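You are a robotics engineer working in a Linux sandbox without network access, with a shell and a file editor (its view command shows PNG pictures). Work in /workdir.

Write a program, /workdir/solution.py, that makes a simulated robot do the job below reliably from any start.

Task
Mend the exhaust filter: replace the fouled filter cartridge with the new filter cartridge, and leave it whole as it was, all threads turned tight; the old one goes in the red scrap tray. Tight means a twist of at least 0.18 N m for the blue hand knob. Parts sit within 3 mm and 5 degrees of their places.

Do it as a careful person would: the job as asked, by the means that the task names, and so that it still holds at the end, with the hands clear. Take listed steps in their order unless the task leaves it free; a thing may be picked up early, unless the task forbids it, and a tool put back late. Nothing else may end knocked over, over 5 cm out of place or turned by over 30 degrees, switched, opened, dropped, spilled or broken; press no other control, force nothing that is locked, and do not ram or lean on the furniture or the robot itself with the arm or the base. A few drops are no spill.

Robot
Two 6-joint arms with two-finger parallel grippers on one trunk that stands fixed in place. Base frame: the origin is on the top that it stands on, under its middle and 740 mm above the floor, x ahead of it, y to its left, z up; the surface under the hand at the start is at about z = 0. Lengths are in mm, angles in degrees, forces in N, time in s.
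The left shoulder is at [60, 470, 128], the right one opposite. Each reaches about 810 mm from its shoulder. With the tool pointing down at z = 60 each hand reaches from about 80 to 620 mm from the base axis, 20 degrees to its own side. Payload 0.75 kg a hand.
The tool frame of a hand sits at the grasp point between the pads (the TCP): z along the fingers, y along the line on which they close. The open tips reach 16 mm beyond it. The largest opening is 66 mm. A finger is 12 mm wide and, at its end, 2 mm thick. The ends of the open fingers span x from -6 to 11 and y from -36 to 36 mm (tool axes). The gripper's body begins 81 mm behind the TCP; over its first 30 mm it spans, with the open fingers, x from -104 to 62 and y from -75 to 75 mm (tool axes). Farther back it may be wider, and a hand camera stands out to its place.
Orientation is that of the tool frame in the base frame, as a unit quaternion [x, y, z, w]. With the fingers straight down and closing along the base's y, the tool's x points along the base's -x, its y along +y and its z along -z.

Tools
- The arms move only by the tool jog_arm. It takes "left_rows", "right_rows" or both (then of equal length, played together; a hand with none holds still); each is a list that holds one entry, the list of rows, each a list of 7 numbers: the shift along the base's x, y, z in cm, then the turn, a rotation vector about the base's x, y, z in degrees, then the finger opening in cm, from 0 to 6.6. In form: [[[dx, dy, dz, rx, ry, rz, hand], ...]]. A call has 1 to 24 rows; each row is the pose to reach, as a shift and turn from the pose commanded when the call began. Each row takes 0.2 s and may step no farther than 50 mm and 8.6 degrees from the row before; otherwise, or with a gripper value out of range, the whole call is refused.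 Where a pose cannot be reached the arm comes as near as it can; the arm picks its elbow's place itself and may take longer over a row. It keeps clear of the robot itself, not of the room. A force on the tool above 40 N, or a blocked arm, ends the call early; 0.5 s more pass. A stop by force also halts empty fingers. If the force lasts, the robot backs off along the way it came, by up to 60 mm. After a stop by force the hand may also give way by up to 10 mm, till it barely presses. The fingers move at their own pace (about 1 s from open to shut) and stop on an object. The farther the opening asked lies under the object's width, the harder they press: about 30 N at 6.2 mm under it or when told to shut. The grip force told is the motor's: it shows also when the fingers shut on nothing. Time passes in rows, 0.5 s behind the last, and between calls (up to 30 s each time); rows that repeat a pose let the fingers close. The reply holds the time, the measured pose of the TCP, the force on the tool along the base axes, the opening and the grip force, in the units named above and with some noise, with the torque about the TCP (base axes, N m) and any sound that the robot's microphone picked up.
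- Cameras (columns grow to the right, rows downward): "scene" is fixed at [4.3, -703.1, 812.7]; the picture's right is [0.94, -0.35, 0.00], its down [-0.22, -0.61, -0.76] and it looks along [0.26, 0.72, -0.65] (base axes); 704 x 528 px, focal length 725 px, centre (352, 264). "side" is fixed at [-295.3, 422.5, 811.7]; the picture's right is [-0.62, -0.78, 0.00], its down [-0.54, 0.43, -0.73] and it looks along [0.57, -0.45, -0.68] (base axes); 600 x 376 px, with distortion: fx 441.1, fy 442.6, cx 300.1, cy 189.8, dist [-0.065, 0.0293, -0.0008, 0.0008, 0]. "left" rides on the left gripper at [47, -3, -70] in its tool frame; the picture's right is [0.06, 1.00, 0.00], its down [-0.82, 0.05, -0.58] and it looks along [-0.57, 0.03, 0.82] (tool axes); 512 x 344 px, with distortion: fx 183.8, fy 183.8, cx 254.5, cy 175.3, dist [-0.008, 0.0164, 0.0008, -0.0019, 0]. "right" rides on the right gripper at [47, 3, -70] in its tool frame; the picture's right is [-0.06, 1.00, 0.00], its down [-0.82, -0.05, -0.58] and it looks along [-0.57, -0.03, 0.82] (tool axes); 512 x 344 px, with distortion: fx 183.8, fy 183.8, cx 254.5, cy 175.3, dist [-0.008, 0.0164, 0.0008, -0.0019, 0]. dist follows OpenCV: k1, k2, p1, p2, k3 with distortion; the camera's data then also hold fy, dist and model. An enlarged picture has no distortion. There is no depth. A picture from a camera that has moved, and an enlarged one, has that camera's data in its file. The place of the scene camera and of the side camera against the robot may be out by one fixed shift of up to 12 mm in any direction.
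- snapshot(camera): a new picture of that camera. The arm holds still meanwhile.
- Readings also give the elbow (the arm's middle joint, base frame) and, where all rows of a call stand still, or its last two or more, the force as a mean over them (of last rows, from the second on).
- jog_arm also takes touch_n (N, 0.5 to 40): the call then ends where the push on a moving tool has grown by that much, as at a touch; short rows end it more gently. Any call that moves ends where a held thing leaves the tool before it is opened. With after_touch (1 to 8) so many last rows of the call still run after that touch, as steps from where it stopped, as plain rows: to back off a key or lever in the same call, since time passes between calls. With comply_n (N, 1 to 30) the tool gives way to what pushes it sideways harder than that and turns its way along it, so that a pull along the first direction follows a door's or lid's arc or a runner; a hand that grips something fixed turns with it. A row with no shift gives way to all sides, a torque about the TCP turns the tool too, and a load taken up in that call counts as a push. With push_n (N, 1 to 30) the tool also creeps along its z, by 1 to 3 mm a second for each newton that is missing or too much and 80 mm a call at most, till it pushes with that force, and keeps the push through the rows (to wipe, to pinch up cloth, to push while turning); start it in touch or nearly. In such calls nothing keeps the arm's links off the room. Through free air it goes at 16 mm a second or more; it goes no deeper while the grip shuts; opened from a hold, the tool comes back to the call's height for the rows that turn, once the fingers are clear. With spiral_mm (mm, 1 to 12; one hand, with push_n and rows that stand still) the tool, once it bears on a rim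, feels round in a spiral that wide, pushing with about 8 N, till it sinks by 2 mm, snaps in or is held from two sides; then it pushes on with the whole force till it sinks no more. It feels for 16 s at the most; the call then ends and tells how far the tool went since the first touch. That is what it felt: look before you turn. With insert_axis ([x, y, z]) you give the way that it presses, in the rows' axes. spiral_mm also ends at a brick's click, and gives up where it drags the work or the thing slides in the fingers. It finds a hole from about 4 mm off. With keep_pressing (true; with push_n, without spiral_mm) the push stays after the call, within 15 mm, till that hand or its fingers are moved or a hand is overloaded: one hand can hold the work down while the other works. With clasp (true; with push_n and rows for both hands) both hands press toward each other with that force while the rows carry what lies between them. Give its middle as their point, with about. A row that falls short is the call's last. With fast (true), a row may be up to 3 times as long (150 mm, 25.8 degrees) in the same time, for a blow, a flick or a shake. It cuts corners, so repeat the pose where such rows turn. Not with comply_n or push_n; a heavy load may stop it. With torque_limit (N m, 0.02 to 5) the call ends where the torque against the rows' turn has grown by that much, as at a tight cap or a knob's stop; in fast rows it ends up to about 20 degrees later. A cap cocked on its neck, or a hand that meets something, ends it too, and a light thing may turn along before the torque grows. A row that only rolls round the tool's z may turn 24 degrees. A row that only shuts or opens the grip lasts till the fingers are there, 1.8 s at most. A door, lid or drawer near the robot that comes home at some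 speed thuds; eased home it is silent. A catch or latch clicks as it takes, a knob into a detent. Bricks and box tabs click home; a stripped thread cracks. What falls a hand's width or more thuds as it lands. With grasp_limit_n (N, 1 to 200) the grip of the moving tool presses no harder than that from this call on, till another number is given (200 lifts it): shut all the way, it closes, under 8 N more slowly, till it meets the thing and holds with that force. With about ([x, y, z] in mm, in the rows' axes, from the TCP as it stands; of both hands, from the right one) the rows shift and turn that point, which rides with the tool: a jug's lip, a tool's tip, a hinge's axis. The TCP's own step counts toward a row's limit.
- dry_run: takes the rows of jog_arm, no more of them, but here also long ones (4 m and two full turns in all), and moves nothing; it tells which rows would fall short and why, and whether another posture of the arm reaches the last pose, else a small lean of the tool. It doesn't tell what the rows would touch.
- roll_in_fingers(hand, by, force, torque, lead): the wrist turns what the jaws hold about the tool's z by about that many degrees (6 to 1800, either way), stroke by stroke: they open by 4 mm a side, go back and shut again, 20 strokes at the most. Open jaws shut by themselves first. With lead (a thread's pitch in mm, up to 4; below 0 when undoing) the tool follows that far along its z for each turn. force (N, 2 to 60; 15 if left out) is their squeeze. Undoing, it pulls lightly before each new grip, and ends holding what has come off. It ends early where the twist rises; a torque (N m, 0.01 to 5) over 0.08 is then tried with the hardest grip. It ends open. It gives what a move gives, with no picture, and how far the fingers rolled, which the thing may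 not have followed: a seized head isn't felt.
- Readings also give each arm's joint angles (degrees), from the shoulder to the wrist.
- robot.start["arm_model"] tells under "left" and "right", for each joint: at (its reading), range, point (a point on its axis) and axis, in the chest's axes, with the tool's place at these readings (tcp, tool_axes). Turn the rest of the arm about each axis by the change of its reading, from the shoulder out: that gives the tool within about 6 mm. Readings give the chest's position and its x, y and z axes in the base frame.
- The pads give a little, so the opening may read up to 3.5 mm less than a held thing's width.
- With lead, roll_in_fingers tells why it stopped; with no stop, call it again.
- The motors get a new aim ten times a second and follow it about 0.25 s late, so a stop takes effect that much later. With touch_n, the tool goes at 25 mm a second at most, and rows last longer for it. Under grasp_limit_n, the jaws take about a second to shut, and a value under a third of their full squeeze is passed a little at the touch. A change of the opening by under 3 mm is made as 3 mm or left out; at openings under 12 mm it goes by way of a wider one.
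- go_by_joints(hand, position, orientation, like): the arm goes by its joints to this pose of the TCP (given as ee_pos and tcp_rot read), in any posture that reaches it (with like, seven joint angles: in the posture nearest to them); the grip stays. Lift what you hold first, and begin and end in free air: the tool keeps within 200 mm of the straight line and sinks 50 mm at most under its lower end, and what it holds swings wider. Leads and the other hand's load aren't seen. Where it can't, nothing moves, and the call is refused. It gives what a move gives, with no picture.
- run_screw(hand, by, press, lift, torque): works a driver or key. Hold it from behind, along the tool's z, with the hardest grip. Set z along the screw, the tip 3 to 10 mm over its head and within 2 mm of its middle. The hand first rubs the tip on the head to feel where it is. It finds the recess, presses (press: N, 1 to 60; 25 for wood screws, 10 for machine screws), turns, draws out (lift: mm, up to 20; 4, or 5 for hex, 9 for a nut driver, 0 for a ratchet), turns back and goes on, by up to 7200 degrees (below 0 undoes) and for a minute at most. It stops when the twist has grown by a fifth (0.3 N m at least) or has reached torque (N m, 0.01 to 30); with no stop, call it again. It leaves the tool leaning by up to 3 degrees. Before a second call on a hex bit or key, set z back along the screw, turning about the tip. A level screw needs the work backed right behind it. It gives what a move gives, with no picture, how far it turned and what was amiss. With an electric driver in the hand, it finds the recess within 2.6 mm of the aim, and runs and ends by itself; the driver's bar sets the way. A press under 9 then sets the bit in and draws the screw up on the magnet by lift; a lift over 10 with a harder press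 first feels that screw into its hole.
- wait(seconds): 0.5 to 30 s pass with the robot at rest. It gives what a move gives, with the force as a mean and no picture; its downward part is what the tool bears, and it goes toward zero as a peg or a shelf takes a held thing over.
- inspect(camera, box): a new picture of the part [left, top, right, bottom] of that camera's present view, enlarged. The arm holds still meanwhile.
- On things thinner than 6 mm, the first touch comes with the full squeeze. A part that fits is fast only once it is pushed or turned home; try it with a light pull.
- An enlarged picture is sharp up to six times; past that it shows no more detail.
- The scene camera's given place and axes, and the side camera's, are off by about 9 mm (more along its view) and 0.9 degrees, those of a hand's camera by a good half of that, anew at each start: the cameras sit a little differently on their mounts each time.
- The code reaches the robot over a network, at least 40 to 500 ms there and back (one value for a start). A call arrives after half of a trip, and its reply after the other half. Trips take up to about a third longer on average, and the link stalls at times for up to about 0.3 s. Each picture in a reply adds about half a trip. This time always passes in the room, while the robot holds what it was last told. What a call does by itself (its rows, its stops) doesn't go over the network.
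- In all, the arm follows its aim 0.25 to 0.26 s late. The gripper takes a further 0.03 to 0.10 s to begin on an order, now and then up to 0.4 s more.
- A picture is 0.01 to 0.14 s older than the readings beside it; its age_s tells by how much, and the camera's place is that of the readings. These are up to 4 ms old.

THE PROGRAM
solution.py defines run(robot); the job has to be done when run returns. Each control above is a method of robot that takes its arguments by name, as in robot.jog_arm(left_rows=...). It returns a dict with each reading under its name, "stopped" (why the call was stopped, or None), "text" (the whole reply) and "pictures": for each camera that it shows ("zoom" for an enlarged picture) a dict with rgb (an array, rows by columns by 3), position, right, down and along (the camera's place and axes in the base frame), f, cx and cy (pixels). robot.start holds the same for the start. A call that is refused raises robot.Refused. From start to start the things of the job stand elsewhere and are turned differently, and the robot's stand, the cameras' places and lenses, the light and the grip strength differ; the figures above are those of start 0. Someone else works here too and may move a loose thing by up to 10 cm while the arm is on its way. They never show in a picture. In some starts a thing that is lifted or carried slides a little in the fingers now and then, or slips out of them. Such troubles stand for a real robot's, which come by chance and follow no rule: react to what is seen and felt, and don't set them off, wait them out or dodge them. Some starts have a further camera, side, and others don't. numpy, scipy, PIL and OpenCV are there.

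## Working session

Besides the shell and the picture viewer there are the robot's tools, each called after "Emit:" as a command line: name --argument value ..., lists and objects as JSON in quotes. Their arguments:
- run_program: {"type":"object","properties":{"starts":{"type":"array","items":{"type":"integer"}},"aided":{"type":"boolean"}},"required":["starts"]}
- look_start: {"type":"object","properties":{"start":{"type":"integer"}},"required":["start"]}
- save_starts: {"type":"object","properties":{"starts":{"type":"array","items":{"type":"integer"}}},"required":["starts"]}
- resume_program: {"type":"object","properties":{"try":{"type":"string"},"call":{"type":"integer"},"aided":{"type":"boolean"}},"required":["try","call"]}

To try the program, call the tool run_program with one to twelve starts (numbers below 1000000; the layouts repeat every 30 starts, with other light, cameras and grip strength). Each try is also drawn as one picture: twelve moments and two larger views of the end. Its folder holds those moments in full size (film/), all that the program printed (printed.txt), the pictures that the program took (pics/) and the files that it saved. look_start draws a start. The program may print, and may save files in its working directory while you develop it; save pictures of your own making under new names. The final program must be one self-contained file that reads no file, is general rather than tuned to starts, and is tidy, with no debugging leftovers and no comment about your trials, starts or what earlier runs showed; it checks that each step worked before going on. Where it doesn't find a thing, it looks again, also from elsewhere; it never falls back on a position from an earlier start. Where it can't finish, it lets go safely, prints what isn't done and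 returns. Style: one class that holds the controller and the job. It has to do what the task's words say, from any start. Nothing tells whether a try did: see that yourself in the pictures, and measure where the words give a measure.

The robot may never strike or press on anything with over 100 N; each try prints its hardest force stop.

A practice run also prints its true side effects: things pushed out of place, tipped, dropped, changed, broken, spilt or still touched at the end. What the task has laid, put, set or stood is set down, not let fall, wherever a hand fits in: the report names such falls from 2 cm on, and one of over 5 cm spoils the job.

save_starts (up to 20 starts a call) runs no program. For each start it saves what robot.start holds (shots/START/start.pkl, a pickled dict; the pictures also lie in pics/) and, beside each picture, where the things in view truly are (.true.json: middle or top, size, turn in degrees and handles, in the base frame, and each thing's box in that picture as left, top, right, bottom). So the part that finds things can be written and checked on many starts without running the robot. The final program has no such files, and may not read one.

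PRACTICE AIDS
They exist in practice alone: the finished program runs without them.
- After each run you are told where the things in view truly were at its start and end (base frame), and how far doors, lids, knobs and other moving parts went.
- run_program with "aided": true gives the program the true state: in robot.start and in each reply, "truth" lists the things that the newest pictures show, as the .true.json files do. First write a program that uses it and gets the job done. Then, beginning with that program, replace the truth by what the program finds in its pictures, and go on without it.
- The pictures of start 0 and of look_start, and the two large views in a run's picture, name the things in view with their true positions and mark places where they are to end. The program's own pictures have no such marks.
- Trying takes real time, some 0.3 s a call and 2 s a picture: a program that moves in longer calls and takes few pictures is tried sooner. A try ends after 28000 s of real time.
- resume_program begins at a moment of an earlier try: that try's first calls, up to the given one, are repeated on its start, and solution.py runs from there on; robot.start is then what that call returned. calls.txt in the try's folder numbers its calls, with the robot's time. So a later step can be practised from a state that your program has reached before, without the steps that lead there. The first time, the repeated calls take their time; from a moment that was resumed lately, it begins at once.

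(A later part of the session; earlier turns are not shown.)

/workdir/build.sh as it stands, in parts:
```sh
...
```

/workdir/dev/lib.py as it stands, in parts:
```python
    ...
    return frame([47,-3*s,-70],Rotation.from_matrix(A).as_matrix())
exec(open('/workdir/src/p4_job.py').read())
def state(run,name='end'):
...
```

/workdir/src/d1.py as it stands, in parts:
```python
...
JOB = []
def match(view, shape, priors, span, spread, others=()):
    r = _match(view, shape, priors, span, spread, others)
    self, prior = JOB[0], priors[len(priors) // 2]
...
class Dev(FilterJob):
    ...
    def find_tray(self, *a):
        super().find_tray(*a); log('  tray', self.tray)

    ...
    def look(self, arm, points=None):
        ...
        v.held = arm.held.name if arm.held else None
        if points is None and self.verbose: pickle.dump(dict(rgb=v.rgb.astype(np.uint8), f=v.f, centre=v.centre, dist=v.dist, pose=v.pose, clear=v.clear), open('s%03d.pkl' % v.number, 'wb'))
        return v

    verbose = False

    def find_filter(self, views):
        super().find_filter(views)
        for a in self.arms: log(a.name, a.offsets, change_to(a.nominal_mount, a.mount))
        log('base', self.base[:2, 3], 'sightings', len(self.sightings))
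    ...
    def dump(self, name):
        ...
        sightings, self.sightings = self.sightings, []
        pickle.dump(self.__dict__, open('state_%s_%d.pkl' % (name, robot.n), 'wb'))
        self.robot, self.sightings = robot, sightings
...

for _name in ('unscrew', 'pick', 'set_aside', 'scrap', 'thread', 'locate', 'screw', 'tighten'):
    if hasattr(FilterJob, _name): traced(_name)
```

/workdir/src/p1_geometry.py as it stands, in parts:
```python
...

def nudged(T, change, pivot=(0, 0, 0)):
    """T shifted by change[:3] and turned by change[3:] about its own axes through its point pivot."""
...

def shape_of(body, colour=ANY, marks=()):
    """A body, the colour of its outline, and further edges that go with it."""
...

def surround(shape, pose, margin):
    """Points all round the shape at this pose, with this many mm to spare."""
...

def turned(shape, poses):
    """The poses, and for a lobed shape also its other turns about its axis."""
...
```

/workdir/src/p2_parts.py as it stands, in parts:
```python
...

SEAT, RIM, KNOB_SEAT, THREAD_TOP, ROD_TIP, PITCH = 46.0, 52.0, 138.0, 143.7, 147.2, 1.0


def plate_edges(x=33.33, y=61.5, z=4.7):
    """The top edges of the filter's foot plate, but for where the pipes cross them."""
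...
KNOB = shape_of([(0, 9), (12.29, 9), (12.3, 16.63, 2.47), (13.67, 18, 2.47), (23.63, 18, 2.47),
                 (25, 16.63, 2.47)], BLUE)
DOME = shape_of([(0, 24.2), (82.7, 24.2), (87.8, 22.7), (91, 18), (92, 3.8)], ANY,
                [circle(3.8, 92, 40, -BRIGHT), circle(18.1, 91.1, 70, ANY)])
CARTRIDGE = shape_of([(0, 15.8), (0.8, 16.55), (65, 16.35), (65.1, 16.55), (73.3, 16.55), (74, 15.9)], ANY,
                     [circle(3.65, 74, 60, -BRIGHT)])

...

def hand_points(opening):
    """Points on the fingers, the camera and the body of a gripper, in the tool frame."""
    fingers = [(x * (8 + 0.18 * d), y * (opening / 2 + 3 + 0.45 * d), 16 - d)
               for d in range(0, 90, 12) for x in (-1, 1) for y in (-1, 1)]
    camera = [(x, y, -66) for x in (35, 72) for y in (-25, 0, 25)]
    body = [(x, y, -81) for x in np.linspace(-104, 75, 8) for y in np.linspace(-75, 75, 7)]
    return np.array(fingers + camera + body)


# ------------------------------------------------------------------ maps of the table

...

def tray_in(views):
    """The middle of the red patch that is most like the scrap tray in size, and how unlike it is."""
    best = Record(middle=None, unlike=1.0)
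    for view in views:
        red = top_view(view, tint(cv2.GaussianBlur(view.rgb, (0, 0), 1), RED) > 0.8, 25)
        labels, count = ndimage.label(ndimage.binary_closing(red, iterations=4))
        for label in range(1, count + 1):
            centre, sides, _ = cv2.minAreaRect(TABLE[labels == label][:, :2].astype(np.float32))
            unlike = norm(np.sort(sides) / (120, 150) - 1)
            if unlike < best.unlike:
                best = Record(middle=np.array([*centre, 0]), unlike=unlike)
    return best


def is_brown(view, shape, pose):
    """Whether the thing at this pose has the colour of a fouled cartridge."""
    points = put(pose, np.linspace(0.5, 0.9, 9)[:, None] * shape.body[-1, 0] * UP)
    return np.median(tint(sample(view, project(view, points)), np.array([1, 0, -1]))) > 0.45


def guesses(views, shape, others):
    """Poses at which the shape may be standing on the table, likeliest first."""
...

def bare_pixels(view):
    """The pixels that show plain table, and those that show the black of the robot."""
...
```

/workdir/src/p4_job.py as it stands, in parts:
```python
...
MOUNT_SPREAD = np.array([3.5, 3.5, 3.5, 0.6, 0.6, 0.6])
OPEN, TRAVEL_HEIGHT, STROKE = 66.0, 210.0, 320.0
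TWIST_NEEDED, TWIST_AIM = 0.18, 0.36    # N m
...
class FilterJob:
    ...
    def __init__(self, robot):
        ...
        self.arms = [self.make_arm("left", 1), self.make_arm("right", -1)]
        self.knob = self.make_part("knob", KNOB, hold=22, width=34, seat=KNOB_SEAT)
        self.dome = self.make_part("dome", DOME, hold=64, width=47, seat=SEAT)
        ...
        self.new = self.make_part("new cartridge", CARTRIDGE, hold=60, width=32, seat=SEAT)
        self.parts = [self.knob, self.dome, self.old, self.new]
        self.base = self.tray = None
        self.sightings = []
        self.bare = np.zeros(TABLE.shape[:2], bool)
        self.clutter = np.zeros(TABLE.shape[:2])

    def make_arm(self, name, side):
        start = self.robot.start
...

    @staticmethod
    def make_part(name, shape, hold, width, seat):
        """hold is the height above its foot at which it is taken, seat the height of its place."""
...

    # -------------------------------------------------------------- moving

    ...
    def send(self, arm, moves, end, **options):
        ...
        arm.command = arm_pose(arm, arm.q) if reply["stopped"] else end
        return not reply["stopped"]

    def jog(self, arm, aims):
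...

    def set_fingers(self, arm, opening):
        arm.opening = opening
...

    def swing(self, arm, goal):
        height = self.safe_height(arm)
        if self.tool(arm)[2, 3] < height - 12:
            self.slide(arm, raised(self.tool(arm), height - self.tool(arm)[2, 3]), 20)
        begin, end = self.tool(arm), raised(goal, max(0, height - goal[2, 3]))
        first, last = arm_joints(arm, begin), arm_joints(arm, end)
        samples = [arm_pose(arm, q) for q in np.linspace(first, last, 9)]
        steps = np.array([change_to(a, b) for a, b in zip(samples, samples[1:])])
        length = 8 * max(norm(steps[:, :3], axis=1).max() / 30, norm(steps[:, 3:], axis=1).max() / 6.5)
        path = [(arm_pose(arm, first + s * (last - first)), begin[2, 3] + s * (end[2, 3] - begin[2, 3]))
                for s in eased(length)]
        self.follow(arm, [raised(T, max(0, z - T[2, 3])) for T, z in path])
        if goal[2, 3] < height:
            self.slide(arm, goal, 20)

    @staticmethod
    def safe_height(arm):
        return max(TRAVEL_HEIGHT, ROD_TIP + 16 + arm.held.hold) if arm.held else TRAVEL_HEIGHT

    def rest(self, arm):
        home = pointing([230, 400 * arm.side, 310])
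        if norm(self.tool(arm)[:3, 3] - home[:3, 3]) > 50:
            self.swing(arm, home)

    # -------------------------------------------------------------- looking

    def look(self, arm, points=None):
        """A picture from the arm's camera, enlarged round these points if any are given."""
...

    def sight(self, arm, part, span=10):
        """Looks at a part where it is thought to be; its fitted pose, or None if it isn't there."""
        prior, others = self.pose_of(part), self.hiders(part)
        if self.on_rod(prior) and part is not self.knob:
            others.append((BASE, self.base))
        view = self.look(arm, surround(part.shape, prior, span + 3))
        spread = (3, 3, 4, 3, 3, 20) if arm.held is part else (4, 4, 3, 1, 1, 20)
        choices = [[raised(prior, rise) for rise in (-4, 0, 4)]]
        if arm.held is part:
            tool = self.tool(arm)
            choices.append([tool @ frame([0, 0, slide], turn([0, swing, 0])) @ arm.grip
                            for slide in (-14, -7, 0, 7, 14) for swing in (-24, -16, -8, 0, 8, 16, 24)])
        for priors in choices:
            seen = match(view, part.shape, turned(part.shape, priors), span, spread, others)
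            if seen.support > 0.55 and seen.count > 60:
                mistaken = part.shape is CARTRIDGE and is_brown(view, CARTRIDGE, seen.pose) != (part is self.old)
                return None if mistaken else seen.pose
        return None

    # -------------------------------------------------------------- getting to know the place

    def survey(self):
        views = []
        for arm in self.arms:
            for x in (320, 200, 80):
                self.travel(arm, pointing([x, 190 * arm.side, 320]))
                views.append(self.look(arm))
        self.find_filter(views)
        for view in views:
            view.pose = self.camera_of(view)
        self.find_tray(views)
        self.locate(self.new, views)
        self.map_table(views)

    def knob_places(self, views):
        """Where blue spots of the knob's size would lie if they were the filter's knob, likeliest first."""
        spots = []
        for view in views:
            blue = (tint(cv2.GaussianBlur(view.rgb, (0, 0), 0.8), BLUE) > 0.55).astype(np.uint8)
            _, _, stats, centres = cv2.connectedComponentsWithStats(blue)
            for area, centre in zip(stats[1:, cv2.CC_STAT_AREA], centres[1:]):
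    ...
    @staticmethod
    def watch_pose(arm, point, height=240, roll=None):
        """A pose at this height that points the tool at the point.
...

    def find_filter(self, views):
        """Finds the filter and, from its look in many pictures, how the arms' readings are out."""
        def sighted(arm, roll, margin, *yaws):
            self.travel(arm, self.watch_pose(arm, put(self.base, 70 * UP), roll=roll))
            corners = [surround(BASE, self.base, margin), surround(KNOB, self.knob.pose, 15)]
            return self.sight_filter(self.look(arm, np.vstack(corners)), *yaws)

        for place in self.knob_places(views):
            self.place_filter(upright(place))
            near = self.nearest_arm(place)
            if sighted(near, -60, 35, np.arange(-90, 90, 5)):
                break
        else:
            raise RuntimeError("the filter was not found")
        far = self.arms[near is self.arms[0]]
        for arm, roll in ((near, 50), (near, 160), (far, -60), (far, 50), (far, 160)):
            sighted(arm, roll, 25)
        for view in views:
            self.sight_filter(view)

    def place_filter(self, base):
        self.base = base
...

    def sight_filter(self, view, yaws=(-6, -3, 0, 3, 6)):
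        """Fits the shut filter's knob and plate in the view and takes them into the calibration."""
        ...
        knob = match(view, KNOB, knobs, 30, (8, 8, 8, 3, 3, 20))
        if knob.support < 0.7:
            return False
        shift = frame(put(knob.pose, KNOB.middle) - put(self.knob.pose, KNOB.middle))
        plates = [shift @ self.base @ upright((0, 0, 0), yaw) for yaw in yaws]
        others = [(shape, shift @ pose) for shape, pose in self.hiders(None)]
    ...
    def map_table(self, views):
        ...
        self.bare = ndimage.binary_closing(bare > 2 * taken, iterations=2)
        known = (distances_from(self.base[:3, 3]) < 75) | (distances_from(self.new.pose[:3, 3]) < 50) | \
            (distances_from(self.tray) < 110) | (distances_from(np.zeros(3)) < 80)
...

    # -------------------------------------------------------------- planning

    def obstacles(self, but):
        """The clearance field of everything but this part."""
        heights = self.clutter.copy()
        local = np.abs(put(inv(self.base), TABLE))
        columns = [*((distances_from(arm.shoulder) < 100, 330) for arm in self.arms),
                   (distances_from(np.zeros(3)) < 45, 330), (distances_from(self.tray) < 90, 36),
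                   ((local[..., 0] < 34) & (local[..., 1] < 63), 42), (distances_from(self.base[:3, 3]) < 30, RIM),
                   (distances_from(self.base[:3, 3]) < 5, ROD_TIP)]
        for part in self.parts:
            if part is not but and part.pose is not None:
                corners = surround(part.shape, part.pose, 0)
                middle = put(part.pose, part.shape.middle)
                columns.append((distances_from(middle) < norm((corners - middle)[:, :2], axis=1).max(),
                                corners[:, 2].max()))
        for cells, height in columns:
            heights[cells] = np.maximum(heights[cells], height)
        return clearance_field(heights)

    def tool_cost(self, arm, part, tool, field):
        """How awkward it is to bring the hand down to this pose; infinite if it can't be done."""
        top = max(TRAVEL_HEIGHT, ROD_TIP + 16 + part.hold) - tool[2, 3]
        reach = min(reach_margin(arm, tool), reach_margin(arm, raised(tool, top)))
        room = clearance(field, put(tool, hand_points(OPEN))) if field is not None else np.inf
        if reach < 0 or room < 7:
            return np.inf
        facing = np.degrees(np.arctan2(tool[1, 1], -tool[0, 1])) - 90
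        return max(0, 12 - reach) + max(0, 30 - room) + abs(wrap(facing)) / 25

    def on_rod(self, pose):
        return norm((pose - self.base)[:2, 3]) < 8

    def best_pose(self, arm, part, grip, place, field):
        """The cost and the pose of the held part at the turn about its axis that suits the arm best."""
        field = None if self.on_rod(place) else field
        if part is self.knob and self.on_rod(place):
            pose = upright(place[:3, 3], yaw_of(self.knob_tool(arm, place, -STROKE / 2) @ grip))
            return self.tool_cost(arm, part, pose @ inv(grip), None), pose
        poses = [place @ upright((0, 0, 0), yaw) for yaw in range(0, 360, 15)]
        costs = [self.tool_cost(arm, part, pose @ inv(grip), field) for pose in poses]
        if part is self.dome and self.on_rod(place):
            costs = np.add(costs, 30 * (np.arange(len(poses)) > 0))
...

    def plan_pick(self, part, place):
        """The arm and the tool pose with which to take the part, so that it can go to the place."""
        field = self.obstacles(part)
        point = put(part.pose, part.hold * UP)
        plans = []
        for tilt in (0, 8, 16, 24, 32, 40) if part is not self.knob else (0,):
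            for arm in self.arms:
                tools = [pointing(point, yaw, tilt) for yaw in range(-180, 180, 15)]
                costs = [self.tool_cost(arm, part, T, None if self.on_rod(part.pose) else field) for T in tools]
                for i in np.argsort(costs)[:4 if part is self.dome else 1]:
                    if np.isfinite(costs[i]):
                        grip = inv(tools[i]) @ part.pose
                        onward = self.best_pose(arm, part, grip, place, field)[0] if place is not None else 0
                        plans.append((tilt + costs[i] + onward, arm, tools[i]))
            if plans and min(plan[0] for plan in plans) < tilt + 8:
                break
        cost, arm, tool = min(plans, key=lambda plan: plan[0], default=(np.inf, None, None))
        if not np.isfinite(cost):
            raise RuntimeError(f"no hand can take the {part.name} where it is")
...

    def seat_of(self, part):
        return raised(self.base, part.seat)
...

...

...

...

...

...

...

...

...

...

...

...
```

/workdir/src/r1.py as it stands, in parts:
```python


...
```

```bash
cd /workdir; cp -r src src_v1; python3 - <<'E'
def sub(s, old, new):
    assert s.count(old) == 1, (s.count(old), old)
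    return s.replace(old, new)
def between(s, a, b, new):
    i = s.index(a); j = s.index(b, i) if b else len(s)
    return s[:i] + new + s[j:]

s = open('src/p1_geometry.py').read()
s = sub(s, '''def nudged(T, change''', '''def heading_of(T):
    """The direction towards which the pose's z leans."""
    return np.degrees(np.arctan2(T[1, 2], T[0, 2]))


def spun(T, yaw):
    """T turned about the vertical through its origin."""
    return frame(T[:3, 3], turn(yaw * UP) @ T[:3, :3])


def nudged(T, change''')
s = between(s, 'def shape_of(', 'def surround(', '''def shape_of(body, colour=ANY, marks=(), leans=(0,)):
    """A body, the colour of its outline, further edges that go with it, and the leans at which it can rest."""
    body = np.array([(*row, 0)[:3] for row in body], float)
    return Record(body=body, colour=colour, marks=np.vstack([np.zeros((0, 12)), *marks]), leans=leans,
                  length=body[-1, 0], middle=body[[0, -1], 0].mean() * UP)


''')
s = sub(s, '''def turned(shape, poses):''', '''def lowest(shape, pose):
    return surround(shape, pose, 0)[:, 2].min()


def resting(shape, spot, R):
    """The pose at which the shape, turned by R, rests with its middle over the spot."""
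    return frame(spot - R @ shape.middle * (1, 1, 0) - lowest(shape, frame(R=R)) * UP, R)


def rests(shape, spot, lean, headings):
    """The poses at which the shape rests over the spot, leaning towards each of the headings."""
    return [resting(shape, spot, turn(heading * UP) @ turn([0, lean, 0]))
            for heading in (headings if lean % 180 else [0])]


def turned(shape, poses):''')
s = sub(s, '''def match(view, shape, priors, span, spread, others=()):
    """Searches for the shape within span mm of the priors and fits it; the best of up to three fits."""''',
'''def match(view, shape, priors, span, spread, others=()):
    """Searches for the shape within span mm of the priors and fits it; the best of up to three fits."""''')
open('src/p1_geometry.py', 'w').write(s)

s = open('src/p2_parts.py').read()
s = sub(s, '''(25, 16.63, 2.47)], BLUE)''', '''(25, 16.63, 2.47)], BLUE, leans=(0, 57, 90, 180))''')
s = sub(s, '''circle(18.1, 91.1, 70, ANY)])''', '''circle(18.1, 91.1, 70, ANY), circle(22.5, 0, 60, ANY)], (0, 90, 180))''')
s = sub(s, '''[circle(3.65, 74, 60, -BRIGHT)])''', '''[circle(3.65, 74, 60, -BRIGHT)], (0, 90))''')
s = sub(s, '''def plate_edges(''', '''TRAY_SIZE, TRAY_FLOOR, TRAY_RIM = np.array([150.0, 120.0]), 4.0, 35.0


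def plate_edges(''').replace('147.2, 1.0\n\n\nTRAY_SIZE', '147.2, 1.0\nTRAY_SIZE')
s = between(s, 'def hand_points(', '# ------------------------------------------------------------------ maps', '''def hand_points(opening):
    """Points on the fingers, the camera and the body of a gripper, in the tool frame; the tips come first."""
    fingers = [(x * (8 + 0.18 * d) + 2, y * (opening / 2 + 3 + 0.45 * d), 16 - d)
               for d in range(0, 90, 12) for x in (-1, 1) for y in (-1, 1)]
    camera = [(x, y, -66) for x in (35, 72) for y in (-25, 0, 25)]
    body = [(x, y, -81) for x in np.linspace(-104, 75, 8) for y in np.linspace(-75, 75, 7)]
    return np.array(fingers + camera + body)


''')
s = between(s, 'def tray_in(', 'def is_brown(', '''def tray_in(views):
    """The pose of the red patch that is most like the scrap tray in size, and how unlike it is."""
    best = Record(pose=None, unlike=1.0)
    for view in views:
        red = top_view(view, tint(cv2.GaussianBlur(view.rgb, (0, 0), 1), RED) > 0.8, 25)
        labels, count = ndimage.label(ndimage.binary_closing(red, iterations=4))
        for label in range(1, count + 1):
            centre, sides, yaw = cv2.minAreaRect(TABLE[labels == label][:, :2].astype(np.float32))
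            unlike = norm(np.sort(sides)[::-1] / TRAY_SIZE - 1)
            if unlike < best.unlike:
                best = Record(pose=upright([*centre, 0], yaw + 90 * (sides[0] < sides[1])), unlike=unlike)
    return best


def beyond(pose, size, points):
    """How far the points lie outside the rectangle of this size round the pose; negative inside."""
    return np.max(np.abs(put(inv(pose), points)[..., :2]) - np.divide(size, 2), axis=-1)


''')
s = between(s, 'def guesses(', 'def bare_pixels(', '''def guesses(views, shape, lean, spot, reach, others):
    """Places within reach of the spot over which the shape may be resting at this lean, likeliest first."""
    step = 14 if lean else 9
    tiles = TABLE[::step, ::step][distances_from(spot)[::step, ::step] < reach]
    found = []
    for view in views:
        poses = [pose for tile in tiles[visible(view, tiles + 25 * UP)]
                 for pose in rests(shape, tile, lean, range(0, 180, 12))]
        found += search(view, shape, poses, 0.6 * step * CELL, others)[:30] if poses else []
    places = []
    for guess in sorted(found, key=lambda guess: -guess.score):
        place = put(guess.pose, shape.middle) * (1, 1, 0)
        if all(norm(place - other) > 25 for other in places):
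            places.append(place)
    return places


''')
open('src/p2_parts.py', 'w').write(s)

s = open('src/p4_job.py').read()
s = sub(s, 'OPEN, TRAVEL_HEIGHT, STROKE = 66.0, 210.0, 320.0', 'OPEN, STROKE = 66.0, 320.0\nTRAVEL_HEIGHT, HIGH = 210.0, 305.0    # of the tool: over the filter, and over everything on the table')
s = sub(s, '''        self.base = self.tray = None
''', '''        self.base = self.tray = None
        self.tight = False
''')
s = sub(s, '''        self.clutter = np.zeros(TABLE.shape[:2])
''', '''        self.clutter = np.zeros(TABLE.shape[:2])
        self.clutter_field = clearance_field(self.clutter + 1)
''')
s = sub(s, '''        return not reply["stopped"]
''', '''        if arm.held and "left the tool" in (reply["stopped"] or ""):
            raise LookupError(f"the {arm.held.name} has slipped")
        return not reply["stopped"]
''')
s = between(s, '    def swing(self', '    @staticmethod\n    def safe_height', '''    def swing(self, arm, goal):
        for least in (self.safe_height(arm), HIGH):
            height = next((z for z in np.arange(least, HIGH, 24) if self.clears(self.arc(arm, goal, z))), HIGH)
            if self.tool(arm)[2, 3] < height - 12:
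                self.slide(arm, raised(self.tool(arm), height - self.tool(arm)[2, 3]), 20)
            if self.follow(arm, self.arc(arm, goal, height)):
                if goal[2, 3] < height:
                    self.slide(arm, goal, 20)
                return
        raise RuntimeError(f"the {arm.name} arm's way is blocked")

    def arc(self, arm, goal, height):
        """The way that the joints take the tool to over the goal, no lower than the height."""
        begin, end = (raised(T, max(0, height - spare - T[2, 3])) for T, spare in ((self.tool(arm), 12), (goal, 0)))
        first, last = arm_joints(arm, begin), arm_joints(arm, end)
        samples = [arm_pose(arm, q) for q in np.linspace(first, last, 9)]
        steps = np.array([change_to(a, b) for a, b in zip(samples, samples[1:])])
        length = 8 * max(norm(steps[:, :3], axis=1).max() / 30, norm(steps[:, 3:], axis=1).max() / 6.5)
        path = [(arm_pose(arm, first + s * (last - first)), begin[2, 3] + s * (end[2, 3] - begin[2, 3]))
                for s in eased(length)]
        return [raised(T, max(0, z - T[2, 3])) for T, z in path]

    def clears(self, path):
        points = np.vstack([hand_points(OPEN), [0, 0, 65]])
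        return all(clearance(self.clutter_field, put(T, points)) > 8 for T in path)

''')
s = sub(s, 'home = pointing([230, 400 * arm.side, 310])', 'home = pointing([230, 400 * arm.side, HIGH])')

s = between(s, '    def sight(self', '    def knob_places(', '''    def sight(self, arm, part, span=10):
        """Looks at a part where it is thought to be; its fitted pose, or None if it isn't there."""
        prior, others = self.pose_of(part), self.hiders(part)
        if self.on_rod(prior) and part is not self.knob:
            others.append((BASE, self.base))
        view = self.look(arm, surround(part.shape, prior, span + 3))
        steady = arm.held is not part and lean_of(prior) < 10
        spread = (4, 4, 3, 1, 1, 20) if steady else (3, 3, 4, 3, 3, 20)
        choices = [[raised(prior, rise) for rise in (-4, 0, 4)]]
        if arm.held is part:
            choices.append([self.tool(arm) @ frame([0, 0, slide], turn([0, swing, 0])) @ arm.grip
                            for slide in (-14, -7, 0, 7, 14) for swing in (-24, -16, -8, 0, 8, 16, 24)])
        for priors in choices:
            seen = match(view, part.shape, turned(part.shape, priors), span, spread, others)
            if self.borne_out(view, part, seen):
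                return seen.pose
        return None

    def borne_out(self, view, part, seen):
        mistaken = part.shape is CARTRIDGE and is_brown(view, CARTRIDGE, seen.pose) != (part is self.old)
        return seen.support > 0.5 and seen.count > 50 and not mistaken

    def sight_loose(self, arm, part, spot):
        """Looks closely at a spot of the table; the part's pose if it rests there in any way, else None."""
        shape = part.shape
        view = self.look(arm, surround(shape, upright(spot), 12 + shape.length / 4))
        fits = [match(view, shape, turned(shape, rests(shape, spot, lean, headings)), 16,
                      (4, 4, 3, 6, 6, 20) if lean % 180 else (4, 4, 3, 1, 1, 20), self.hiders(part))
                for lean in shape.leans for headings in (range(0, 180, 12), range(180, 360, 12))[:1 + (lean % 180 > 0)]]
        seen = max(fits, key=lambda seen: seen.support - abs(lowest(shape, seen.pose) - 1) / 50)
        return seen.pose if self.borne_out(view, part, seen) and abs(lowest(shape, seen.pose)) < 14 else None

    # -------------------------------------------------------------- getting to know the place

    def survey(self):
        views = []
        for y in (190, 110, 270):
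            for arm in self.arms:
                for x in (320, 200, 80):
                    self.travel(arm, pointing([x, y * arm.side, 320]))
                    views.append(self.look(arm))
            if self.find_filter(views):
                break
        else:
            raise RuntimeError("the filter was not found")
        for view in views:
            view.pose = self.camera_of(view)
        self.find_tray(views)
        self.locate(self.new, views)
        self.map_table(views)

''')
s = sub(s, 'def watch_pose(arm, point, height=240, roll=None):', 'def watch_pose(arm, point, height=HIGH, roll=None):')
s = between(s, '    def find_filter(self', '    def place_filter(', '''    def find_filter(self, views):
        """Finds the filter and, from its look in many pictures, how the arms' readings are out."""
        def sighted(arm, height, roll):
            self.travel(arm, self.watch_pose(arm, put(self.base, 70 * UP), height, roll))
            corners = [surround(BASE, self.base, 25 if self.sightings else 35), surround(KNOB, self.knob.pose, 15)]
            return self.sight_filter(self.look(arm, np.vstack(corners)))

        for place in self.knob_places(views)[:3]:
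            self.place_filter(upright(place))
            near = self.nearest_arm(place)
            if any(sighted(near, HIGH, roll) for roll in (0, 90)):
                for arm in (near, self.arms[near is self.arms[0]]):
                    for roll in (-60, 50, 160):
                        sighted(arm, 240, roll)
                for view in views:
                    self.sight_filter(view)
                return True
        return False

''')
s = sub(s, 'def sight_filter(self, view, yaws=(-6, -3, 0, 3, 6)):', 'def sight_filter(self, view):')
s = sub(s, 'if knob.support < 0.7:', 'if knob.support < 0.5:')
s = sub(s, '''        plates = [shift''', '''        yaws = range(-6, 7, 3) if self.sightings else range(-90, 90, 5)
        plates = [shift''')
s = between(s, '        known = (distances_from(self.base', '    # -------------------------------------------------------------- planning', '''        known = (distances_from(self.base[:3, 3]) < 75) | (distances_from(self.new.pose[:3, 3]) < 50) | \\
            (beyond(self.tray, TRAY_SIZE, TABLE) < 30) | (distances_from(np.zeros(3)) < 80)
        self.clutter = clutter_heights(~self.bare & ~known & ((taken > 0) | (TABLE[..., 0] > 300)))
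        self.clutter_field = clearance_field(np.maximum(self.clutter, 1))

    def find_tray(self, views=()):
        """Finds the scrap tray in the views or, failing that, by looking from several sides."""
        seen = tray_in(views)
        for shift in ((0, -120), (0, -120), (-90, -60), (90, -120), (0, 60), (-90, 60), (90, 60), (0, -350)):
            if seen.unlike < 0.22:
                break
            near = next(T for T in (seen.pose, self.tray, frame([250, 250, 0])) if T is not None)[:3, 3]
            arm = self.nearest_arm(near)
            self.travel(arm, self.watch_pose(arm, near + (*shift, 0)))
            seen = tray_in([self.look(arm)])
        if seen.unlike > 0.35:
            raise RuntimeError("the scrap tray was not found")
        self.tray = seen.pose

    def has_room(self, spot):
        """Whether a part could be at this spot without being inside the mast, the filter or another thing."""
        taken = [put(part.pose, part.shape.middle) for part in self.parts if part.pose is not None]
        return beyond(self.base, (40, 110), spot) > 10 and norm(spot) > 45 and \\
            clearance(self.clutter_field, spot[None] + 130 * UP) > 0 and all(norm((spot - t)[:2]) > 25 for t in taken)

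    def find_on_rod(self, part):
        arm = self.nearest_arm(self.base[:3, 3])
        self.travel(arm, self.watch_pose(arm, put(self.base, 70 * UP), 240))
        for rise in (2, 14, 27):
            part.pose = raised(self.seat_of(part), rise)
            part.pose = self.sight(arm, part, span=6)
            if part.pose is not None and self.on_rod(part.pose):
                return True
        part.pose = None
        return False

    def locate(self, part, views=()):
        """Finds a part: on the rod, where it last was or the views suggest, or by looking all over the table."""
        last = self.base[:3, 3] if part.pose is None else put(part.pose, part.shape.middle) * (1, 1, 0)
        if part.pose is not None and norm(last - self.base[:3, 3]) < 60 and self.find_on_rod(part):
            return
        part.pose = None
        likely = guesses(views, part.shape, 0, np.array([200, 0, 0]), 380, self.hiders(part))
        likely = [spot for spot in likely if self.has_room(spot)][:2] or [last]
        spots = [np.array([x, y, 0]) for x in (20, 170, 320) for y in (-380, -230, -80, 70, 220, 370)]
        for spot in likely + sorted(spots, key=lambda spot: norm(spot - likely[0])):
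            arm = self.nearest_arm(spot)
            self.travel(arm, self.watch_pose(arm, spot))
            view = self.look(arm)
            for lean in (0,) if part is self.knob else (0, 90):
                places = guesses([view], part.shape, lean, spot, 170, self.hiders(part))
                for place in [place for place in places if self.has_room(place)][:2]:
                    part.pose = self.sight_loose(arm, part, place)
                    if part.pose is not None:
                        return
        raise RuntimeError(f"the {part.name} was not found")

''')

s = between(s, '    def obstacles(self', '    def seat_of(', '''    def obstacles(self, but):
        """The clearance field of everything but this part."""
        heights = self.clutter.copy()
        mast, rod = distances_from(np.zeros(3)), distances_from(self.base[:3, 3])
        columns = [*((distances_from(arm.shoulder) < 100, 330) for arm in self.arms),
                   (mast < 47, 50), (mast < 36, 110), (beyond(frame([-60, 0, 0]), (150, 44), TABLE) < 0, 330),
                   (np.abs(beyond(self.tray, TRAY_SIZE, TABLE) + 2) < 5, TRAY_RIM),
                   (beyond(self.base, (28, 123), TABLE) < 0, 42), (rod < 30, RIM), (rod < 5, ROD_TIP)]
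        for part in self.parts:
            if part is not but and part.pose is not None:
                corners = surround(part.shape, part.pose, 0)
                middle = put(part.pose, part.shape.middle)
                columns.append((distances_from(middle) < norm((corners - middle)[:, :2], axis=1).max(),
                                corners[:, 2].max()))
        for cells, height in columns:
            heights[cells] = np.maximum(heights[cells], height)
        return clearance_field(heights)

    def on_rod(self, pose):
        return norm((pose - self.base)[:2, 3]) < 8 and pose[2, 3] > SEAT - 10

    def floor_at(self, point):
        """The height of what a thing at this point rests on."""
        return TRAY_FLOOR * (beyond(self.tray, TRAY_SIZE, point) < 0 or beyond(self.base, (67, 123), point) < 0)

    def hold_pose(self, part, yaw, tilt):
        """A tool pose that holds the resting part with the fingertips off the table.

        For a part that lies, yaw counts from its heading.
        """
        point = put(part.pose, (part.hold if stands(part.pose) else part.balance) * UP)
        tool = pointing(point, yaw + lies(part.pose) * heading_of(part.pose), tilt)
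        back = UP - tool[:3, 2]
        return frame(back / back[2] * max(0, self.floor_at(point) + 3 - put(tool, hand_points(0)[:4])[:, 2].min())) @ tool

    def tool_cost(self, arm, part, tool, field):
        """How awkward it is to bring the hand down to this pose; infinite if it can't be done."""
        points = put(tool, hand_points(part.gape))
        top = max(TRAVEL_HEIGHT, ROD_TIP + 16 + part.hold) - tool[2, 3]
        reach = min(reach_margin(arm, tool), reach_margin(arm, raised(tool, top)))
        room = clearance(field, points) if field is not None else np.inf
        if reach < 0 or room < 3 or points[:4, 2].min() < -3 or points[12:, 2].min() < 6:
            return np.inf
        facing = np.degrees(np.arctan2(tool[1, 1], -tool[0, 1])) - 90
        return max(0, 12 - reach) + max(0, 30 - room) + 6 * max(0, 10 - room) + abs(wrap(facing)) / 25

    def best_pose(self, arm, part, grip, place, field):
        """The cost and the pose of the held part at the place, spun to suit the arm best."""
        if not self.on_rod(place):
            poses = [spun(place, yaw) for yaw in range(0, 360, 15)]
            costs = [self.tool_cost(arm, part, pose @ inv(grip), field) for pose in poses]
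        elif part is self.knob:
            poses = [upright(place[:3, 3], yaw_of(self.knob_tool(arm, place, -STROKE / 2) @ grip))]
            askew = lean_of(grip) < 173 or norm(put(grip, part.hold * UP)[:2]) > 4.5
            costs = [np.inf if askew else self.tool_cost(arm, part, poses[0] @ inv(grip), None)]
        else:
            poses = [spun(place, yaw) for yaw in range(0, 360, 15)]
            costs = [self.tool_cost(arm, part, pose @ inv(grip), None) + 30 * (part is self.dome and i > 0)
                     if lean_of(grip) > 135 else np.inf for i, pose in enumerate(poses)]
        return min(costs), poses[int(np.argmin(costs))]

    def onward_cost(self, arm, part, grip, place, field):
        """How awkward it will be to bring the part, held this way, to the place; a stop on the way counts much."""
        cost = np.inf if place is None else self.best_pose(arm, part, grip, place, field)[0]
        for lean in part.shape.leans:
            if cost == np.inf:
                aside = laid(part.shape, grip, np.array([250, 200 * arm.side, 0]), lean)
                cost = self.best_pose(arm, part, grip, aside, None)[0] + 3 * lean + 100 * (place is not None)
        return cost

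    def plan_pick(self, part, place):
        """The arm, the yaw and the tilt with which to take the part, so that it can go on to the place."""
        field = self.obstacles(part)
        yaws = (0, 180) if lies(part.pose) else range(-180, 180, 15)
        plans = []
        for tilt in range(0, 41, 8) if stands(part.pose) else range(-48, 49, 6):
            for arm in self.arms:
                costs = [self.tool_cost(arm, part, self.hold_pose(part, yaw, tilt), None if self.on_rod(part.pose) else field)
                         for yaw in yaws]
                plans += [(costs[i] + abs(tilt), arm, yaws[i], tilt) for i in np.argsort(costs)[:4]]
        least, best = np.inf, None
        for cost, arm, yaw, tilt in sorted(plans, key=lambda plan: plan[0]):
            if cost < least:
                cost += self.onward_cost(arm, part, inv(self.hold_pose(part, yaw, tilt)) @ part.pose, place, field)
                least, best = (cost, (arm, yaw, tilt)) if cost < least else (least, best)
        if best is None:
            raise RuntimeError(f"no hand can take the {part.name} where it is")
        return best

    def free_place(self, arm, part):
        """A pose on bare table near the filter, as upright as may be, at which the held part can be left."""
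        field = self.obstacles(part)
        room = np.minimum(ndimage.distance_transform_edt(self.bare) * CELL, field[..., 0])
        for lean in part.shape.leans:
            cost = distances_from(self.base[:3, 3]) + 4 * np.maximum(0, 100 - room) + \\
                np.maximum(0, distances_from(arm.shoulder) - 420) + np.maximum(0, 130 - TABLE[..., 0])
            cost[room < 45] = np.inf
            places = []
            while len(places) < 30 and np.isfinite(cost.min()) and all(awkward > 15 for awkward, _ in places):
                spot = TABLE[np.unravel_index(np.argmin(cost), cost.shape)]
                places.append(self.best_pose(arm, part, arm.grip, laid(part.shape, arm.grip, spot, lean), field))
                cost[distances_from(spot) < 35] = np.inf
            awkward, pose = min(places, key=lambda place: place[0], default=(np.inf, None))
            if awkward < 60:
                return pose
        raise RuntimeError(f"there is no room to set the {part.name} down")

    # -------------------------------------------------------------- handling

    def pick(self, part, place):
        """Takes the part in a way that suits the place it will go to, and lifts it; gives the arm."""
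        arm, yaw, tilt = self.plan_pick(part, place)
        tool = self.hold_pose(part, yaw, tilt)
        above = surround(part.shape, part.pose, 0)[:, 2].max() - tool[2, 3] + 20
        arm.opening = part.gape
        self.travel(arm, raised(tool, above + 40))
        for rise in (above + 6, 0):
            self.take_in(arm, part)
            self.settle(arm, raised(self.hold_pose(part, yaw, tilt), rise), across=1.5, tries=3)
        self.grasp(arm, part)
        self.lift(arm)
        return arm

    def take_in(self, arm, part):
        """Checks that a resting part is where it is thought to be, and notes just where."""
        seen = self.sight(arm, part)
        if seen is None or not self.on_rod(seen) and abs(lowest(part.shape, seen) - self.floor_at(seen[:3, 3])) > 8:
            raise LookupError(f"the {part.name} is not where it was")
        part.pose = upright(seen[:3, 3], yaw_of(part.pose)) if stands(seen) else seen

    def grasp(self, arm, part):
        self.set_fingers(arm, 0)
        if abs(arm.width - part.width) > 5:
            self.set_fingers(arm, part.gape)
            raise LookupError(f"the {part.name} is not between the fingers")
        arm.held, arm.grip = part, inv(self.tool(arm)) @ part.pose

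    def lift(self, arm):
        tool = self.tool(arm)
        self.slide(arm, raised(tool, self.safe_height(arm) - tool[2, 3]), 9, free=False)
        self.check_grip(arm)

    def check_grip(self, arm):
        """Sees how the held part sits in the fingers."""
        part = arm.held
        if arm.width < part.width - 8:
            raise LookupError(f"the {part.name} has slipped")
        seen = self.sight(arm, part, span=7)
        if seen is not None:
            arm.grip = inv(self.tool(arm)) @ seen @ upright((0, 0, 0), -yaw_of(inv(self.pose_of(part)) @ seen))

    def release(self, arm):
        """Lets go of the held part and draws the hand back over it."""
        part = arm.held
        self.ease(arm)
        part.pose, arm.held = self.pose_of(part), None
        self.set_fingers(arm, part.gape)
        top = surround(part.shape, part.pose, 0)[:, 2].max()
        self.slide(arm, raised(self.tool(arm), top + 55 - self.tool(arm)[2, 3]))

    def set_down(self, arm, place):
        """Puts the held part at the place and lets go once it rests there; False if something is in the way."""
        part = arm.held
        self.travel(arm, raised(place, 50) @ inv(arm.grip))
        self.check_grip(arm)
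        tool = place @ inv(arm.grip)
        self.settle(arm, raised(tool, 45), across=4, along=4, tries=2)
        free = arm.force[2]
        if self.press(arm, tool, -10, pace=7) > 10 or arm.force[2] > free + 14:
            self.lift(arm)
            return False
        free = arm.force[2]
        for depth in (2, 6, 10):
            if self.press(arm, tool, depth) > 4 or arm.force[2] > free + 11:
                break
        self.release(arm)
        part.pose = frame([*part.pose[:2, 3], place[2, 3]], place[:3, :3])
        self.take_in(arm, part)
        return True

    def set_aside(self, arm):
        for _ in range(4):
            place = self.free_place(arm, arm.held)
            if self.set_down(arm, place):
                return
            self.bare &= distances_from(place[:3, 3]) > 50
        raise RuntimeError(f"the {arm.held.name} could not be set down")

    def scrap(self, arm):
        """Stands the held part in the scrap tray, in its middle if that is free."""
        part = arm.held
        for x in (0, 0, 30, -30):
            self.find_tray()
            place = self.tray @ frame([x, 0, TRAY_FLOOR])
            if self.set_down(arm, self.best_pose(arm, part, arm.grip, place, self.obstacles(part))[1]):
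                return self.find_tray()
        raise RuntimeError(f"the {part.name} could not be set down in the tray")

    def in_tray(self, part):
        middle = put(part.pose, part.shape.middle)
        return beyond(self.tray, TRAY_SIZE, middle) < -10 and lowest(part.shape, part.pose) < 14

    def seated(self, part):
        return self.on_rod(part.pose) and part.pose[2, 3] < part.seat + 2.8

''')
s = sub(s, '''        length = part.shape.body[-1, 0]
''', '''        length = part.shape.length
''')
s = sub(s, '''                if self.pose_of(part)[2, 3] < part.seat + 2.8:
''', '''                if self.pose_of(part)[2, 3] < part.seat + 2.8:
''')
s = between(s, '    def take_knob(self', '    def turn_knob(', '''    def take_knob(self, arm, roll):
        """Takes a fresh hold of the knob on the rod, with the last joint at this angle."""
        arm.opening = self.knob.gape
        if arm.held:
            arm.held = None
            self.set_fingers(arm, self.knob.gape)
            self.roll(arm, roll - arm.q[5] - arm.offsets[5])
        else:
            self.travel(arm, raised(self.knob_tool(arm, self.knob.pose, roll), 40))
        self.settle(arm, self.knob_tool(arm, self.knob.pose, roll), across=1.2, along=2, tries=4)
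        self.grasp(arm, self.knob)

''')
s = between(s, '    def unscrew(self', '    def run_down(', '''    def unscrew(self):
        """Turns the knob off the rod and lifts it; gives the arm."""
        arm = self.nearest_arm(self.base[:3, 3])
        for _ in range(16):
            self.take_knob(arm, STROKE / 2)
            self.turn_knob(arm, -STROKE)
            if self.knob.pose[2, 3] > KNOB_SEAT + 3 and self.comes_off(arm):
                self.lift(arm)
                return arm
        raise RuntimeError("the knob would not come off")

    def start_thread(self, arm):
        """Sets the held knob on the rod and turns it till the thread holds it."""
        for shift in SHIFTS:
            seat = frame([*shift, 0]) @ self.line_up(arm)
            tool = raised(seat, THREAD_TOP - KNOB_SEAT) @ inv(arm.grip)
            self.settle(arm, raised(tool, 8), arm.grip[:3, 3], 0.7, 2)
            self.press(arm, tool, 5)
            self.roll(arm, STROKE, 15)
            self.ease(arm)
            if not self.comes_off(arm):
                self.knob.pose = raised(self.base, THREAD_TOP - PITCH * STROKE / 360)
                return
        raise RuntimeError("the knob's thread would not take")

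    def screw(self, arm):
        """Starts the held knob on the rod, runs it down and tightens it."""
        self.start_thread(arm)
        while self.knob.pose[2, 3] > KNOB_SEAT + 1.8 * PITCH:
            self.take_knob(arm, -STROKE / 2)
            self.turn_knob(arm, STROKE)
        self.tighten(arm)

''')
s = between(s, '    def tighten(self', None, '''    def tighten(self, arm):
        """Turns the knob on the rod till the twist, less what it took running free, is well over the need."""
        running = []
        for _ in range(12):
            self.take_knob(arm, -STROKE / 2)
            if self.knob.pose[2, 3] > KNOB_SEAT + 4:
                self.press(arm, self.tool(arm), 4)
            if not self.run_down(arm, running):
                continue
            free, twist = np.median(running or [0.1]), 0.0
            for _ in range(16):
                if twist < TWIST_AIM and arm.q[5] < 165:
                    self.turn_knob(arm, 3, 3)
                    twist = max(twist, arm.twist - free)
            if twist > TWIST_NEEDED + 0.08:
                self.release(arm)
                self.take_in(arm, self.knob)
                self.tight = True
                return
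        raise RuntimeError("the knob would not come tight")

    # -------------------------------------------------------------- the job

    def recover(self, part):
        """After a slip or a miss: frees the hands and finds the part again."""
        for arm in self.arms:
            if arm.held:
                part.pose, arm.held = self.pose_of(part), None
                self.set_fingers(arm, part.gape)
            arm.opening = OPEN
        self.locate(part)

    def carry(self, part, place, finish):
        """Takes the part and has finish put it at the place; if the hold doesn't suit that, it is set aside."""
        arm = self.pick(part, place)
        if self.best_pose(arm, part, arm.grip, place, None)[0] < np.inf:
            finish(arm)
        else:
            self.set_aside(arm)

    def persist(self, part, step, done):
        """Repeats a step with this part till it is done, finding the part again whenever it is lost."""
        for _ in range(12):
            try:
                step()
            except LookupError:
                self.recover(part)
            if done(part):
                return
        raise RuntimeError(f"the {part.name} could not be brought to its place")

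    def refit_knob(self):
        if self.on_rod(self.knob.pose):
            self.tighten(self.nearest_arm(self.base[:3, 3]))
        else:
            self.carry(self.knob, self.seat_of(self.knob), self.screw)

    def work(self):
        knob, dome, old, new = self.parts

        def off(part):
            return not self.on_rod(part.pose)

        self.wake()
        self.survey()
        self.persist(knob, lambda: self.set_aside(self.unscrew()), off)
        self.persist(dome, lambda: self.set_aside(self.pick(dome, None)), off)
        self.persist(old, lambda: self.carry(old, raised(self.tray, TRAY_FLOOR), self.scrap), self.in_tray)
        self.persist(new, lambda: self.carry(new, self.seat_of(new), self.thread), self.seated)
        self.persist(dome, lambda: self.carry(dome, self.seat_of(dome), self.thread), self.seated)
        self.persist(knob, self.refit_knob, lambda _: self.tight)
        for arm in self.arms:
            self.rest(arm)
''')
s = between(s, '        self.knob = self.make_part(', '        self.parts = [', '''        self.knob = self.make_part("knob", KNOB, seat=KNOB_SEAT, hold=22, balance=18.5, width=34)
        self.dome = self.make_part("dome", DOME, seat=SEAT, hold=64, balance=60, width=47)
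        self.old = self.make_part("fouled cartridge", CARTRIDGE, seat=SEAT, hold=60, balance=55, width=32)
        self.new = self.make_part("new cartridge", CARTRIDGE, seat=SEAT, hold=60, balance=55, width=32)
''')
s = between(s, '    def make_part(', '    # -------------------------------------------------------------- moving', '''    def make_part(name, shape, seat, hold, balance, width):
        """seat is the height of the part's place. The fingers take it at hold above its foot if it stands,
        else at balance; width is their opening round it, and gape the opening with which they come to it."""
        return Record(name=name, shape=shape, seat=seat, hold=hold, balance=balance, width=width,
                      gape=min(width + 20, OPEN), pose=None)

''')
open('src/p4_job.py', 'w').write(s)

s = open('src/p1_geometry.py').read()
s = sub(s, '''def heading_of(T):''', '''def stands(T):
    return lean_of(T) < 20


def lies(T):
    return 20 <= lean_of(T) <= 160


def heading_of(T):''')
s = sub(s, '''def turned(shape, poses):''', '''def laid(shape, grip, spot, lean):
    """A held shape at rest over the spot, leaning about the line on which the fingers close, hand uppermost."""
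    hinge = unit(grip[1, :3] * (1, 1, 0))
    return min((resting(shape, spot, turn(side * lean * hinge)) for side in (-1, 1)),
               key=lambda pose: (pose @ inv(grip))[2, 2])


def turned(shape, poses):''')
open('src/p1_geometry.py', 'w').write(s)

s = open('src/d1.py').read()
s = sub(s, '''        super().find_filter(views)
''', '''        if not super().find_filter(views): return False
''')
s = sub(s, '''open('s%03d.pkl' % v.number, 'wb'))

    def settle''', '''open('s%03d.pkl' % v.number, 'wb'))
        return True

    def settle''')
s = between(s, '    def plan_pick(', '    def set_fingers', '''    def plan_pick(self, part, place):
        t = time.process_time()
        arm, yaw, tilt = super().plan_pick(part, place)
        log('  plan', part.name, arm.name, put(part.pose, part.shape.middle), 'lean %.0f tilt %.0f yaw %.0f cpu %.1f' % (lean_of(part.pose), tilt, yaw, time.process_time() - t))
        return arm, yaw, tilt

    def locate(self, part, *a):
        t = time.process_time()
        log('LOCATE', part.name, self.robot.n)
        super().locate(part, *a)
        log('  located', put(part.pose, part.shape.middle), 'lean %.0f heading %.0f low %.1f cpu %.1f' % (lean_of(part.pose), heading_of(part.pose), lowest(part.shape, part.pose), time.process_time() - t))

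    def set_down(self, arm, place):
        T = place @ inv(arm.grip)
        log('  set_down', place[:3, 3], 'lean %.0f tool tilt %.0f' % (lean_of(place), 180 - lean_of(T)))
        return super().set_down(arm, place)

''')
s = s.replace("'thread', 'locate', 'screw'", "'thread', 'screw'")
s = sub(s, "log('  tray', self.tray)", "log('  tray', self.tray[:2, 3], round(yaw_of(self.tray)))")
s = sub(s, '''        pickle.dump(self.__dict__, open(''', '''        pickle.dump({k: v for k, v in self.__dict__.items() if k != 'clutter_field'}, open(''')
open('src/d1.py', 'w').write(s)
E
./build.sh d1.py r1.py && echo built; du -sh runs; df -h /workdir | tail -1
```

```text
built
2.8G	runs
/dev/vda        252G  4.3G   77G   6% /
```

Emit:
run_program --starts '[45,44,37,39]'

```text
start 45: the program ran to its end; ended at 662 s after 306 calls; force stops 0; side effects: none; picture: runs/022_start45/film.png
truly, at the start (base frame, mm): new filter cartridge middle [72.0, -187.0, 37.0], turned -30.0 degrees; steel filter dome middle [185.0, -120.0, 92.0], turned -90.0 degrees; blue hand knob middle [185.0, -120.0, 150.0], turned -90.0 degrees; scrap top [205.0, 165.0, 4.0], turned -90.0 degrees; filter leaflet middle [436.0, -218.0, 133.0], turned -73.0 degrees
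truly, at the end (base frame, mm): new filter cartridge middle [185.0, -120.0, 83.0], turned 1.0 degrees; steel filter dome middle [186.0, -120.0, 92.0], turned -87.0 degrees; blue hand knob middle [185.0, -120.0, 150.0], turned -24.0 degrees; fouled filter cartridge middle [206.0, 166.0, 41.0], turned -37.0 degrees; scrap top [205.0, 165.0, 4.0], turned -90.0 degrees; filter leaflet middle [436.0, -218.0, 133.0], turned -73.0 degrees; red scrap tray middle [205.0, 165.0, 18.0], turned -90.0 degrees

start 44: the program ran to its end; ended at 700 s after 333 calls; force stops 0; side effects: none; picture: runs/022_start44/film.png
truly, at the start (base frame, mm): new filter cartridge middle [265.0, 9.0, 37.0], turned -14.0 degrees; steel filter dome middle [285.0, -70.0, 92.0], turned -90.0 degrees; blue hand knob middle [285.0, -70.0, 150.0], turned -90.0 degrees; scrap top [305.0, 215.0, 4.0], turned -90.0 degrees; red scrap tray middle [305.0, 215.0, 18.0], turned -90.0 degrees; filter leaflet middle [537.0, -146.0, 133.0], turned -82.0 degrees
truly, at the end (base frame, mm): new filter cartridge middle [285.0, -70.0, 83.0], turned -14.0 degrees; steel filter dome middle [285.0, -70.0, 92.0], turned -84.0 degrees; blue hand knob middle [285.0, -70.0, 150.0], turned -44.0 degrees; fouled filter cartridge middle [302.0, 221.0, 41.0], turned -47.0 degrees; scrap top [305.0, 215.0, 4.0], turned -90.0 degrees; red scrap tray middle [305.0, 215.0, 18.0], turned -90.0 degrees
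recover LookupError('the knob is not where it was')

start 37: the program ran to its end; ended at 847 s after 335 calls; force stops 0; side effects: none; picture: runs/022_start37/film.png
truly, at the start (base frame, mm): new filter cartridge middle [246.0, 5.0, 37.0], turned -133.0 degrees; steel filter dome middle [185.0, -20.0, 92.0], turned -90.0 degrees; blue hand knob middle [185.0, -20.0, 150.0], turned -90.0 degrees; scrap top [205.0, 265.0, 4.0], turned -90.0 degrees; red scrap tray middle [205.0, 265.0, 18.0], turned -90.0 degrees; filter leaflet middle [513.0, -25.0, 133.0], turned -90.0 degrees
truly, at the end (base frame, mm): new filter cartridge middle [185.0, -20.0, 83.0], turned -102.0 degrees; steel filter dome middle [185.0, -20.0, 92.0], turned -83.0 degrees; blue hand knob middle [185.0, -20.0, 150.0], turned -26.0 degrees; fouled filter cartridge middle [204.0, 268.0, 41.0], turned -90.0 degrees; scrap top [205.0, 265.0, 4.0], turned -90.0 degrees; red scrap tray middle [205.0, 265.0, 18.0], turned -90.0 degrees
recover LookupError('the new cartridge is not where it was')

start 39: the program ran to its end; ended at 806 s after 329 calls; force stops 0; side effects: none; picture: runs/022_start39/film.png
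truly, at the start (base frame, mm): new filter cartridge middle [191.0, 55.0, 37.0], turned 2.0 degrees; steel filter dome middle [235.0, -20.0, 92.0], turned -90.0 degrees; blue hand knob middle [235.0, -20.0, 150.0], turned -90.0 degrees; scrap top [255.0, 265.0, 4.0], turned -90.0 degrees; red scrap tray middle [255.0, 265.0, 18.0], turned -90.0 degrees
truly, at the end (base frame, mm): new filter cartridge middle [235.0, -20.0, 83.0], turned 44.0 degrees; steel filter dome middle [234.0, -20.0, 92.0], turned -90.0 degrees; blue hand knob middle [235.0, -20.0, 150.0], turned -32.0 degrees; fouled filter cartridge middle [254.0, 271.0, 41.0], turned -29.0 degrees; scrap top [255.0, 265.0, 4.0], turned -90.0 degrees; red scrap tray middle [255.0, 265.0, 18.0], turned -90.0 degrees; filter leaflet middle [461.0, -94.0, 133.0], turned -79.0 degrees
recover LookupError('the new cartridge is not where it was')
```

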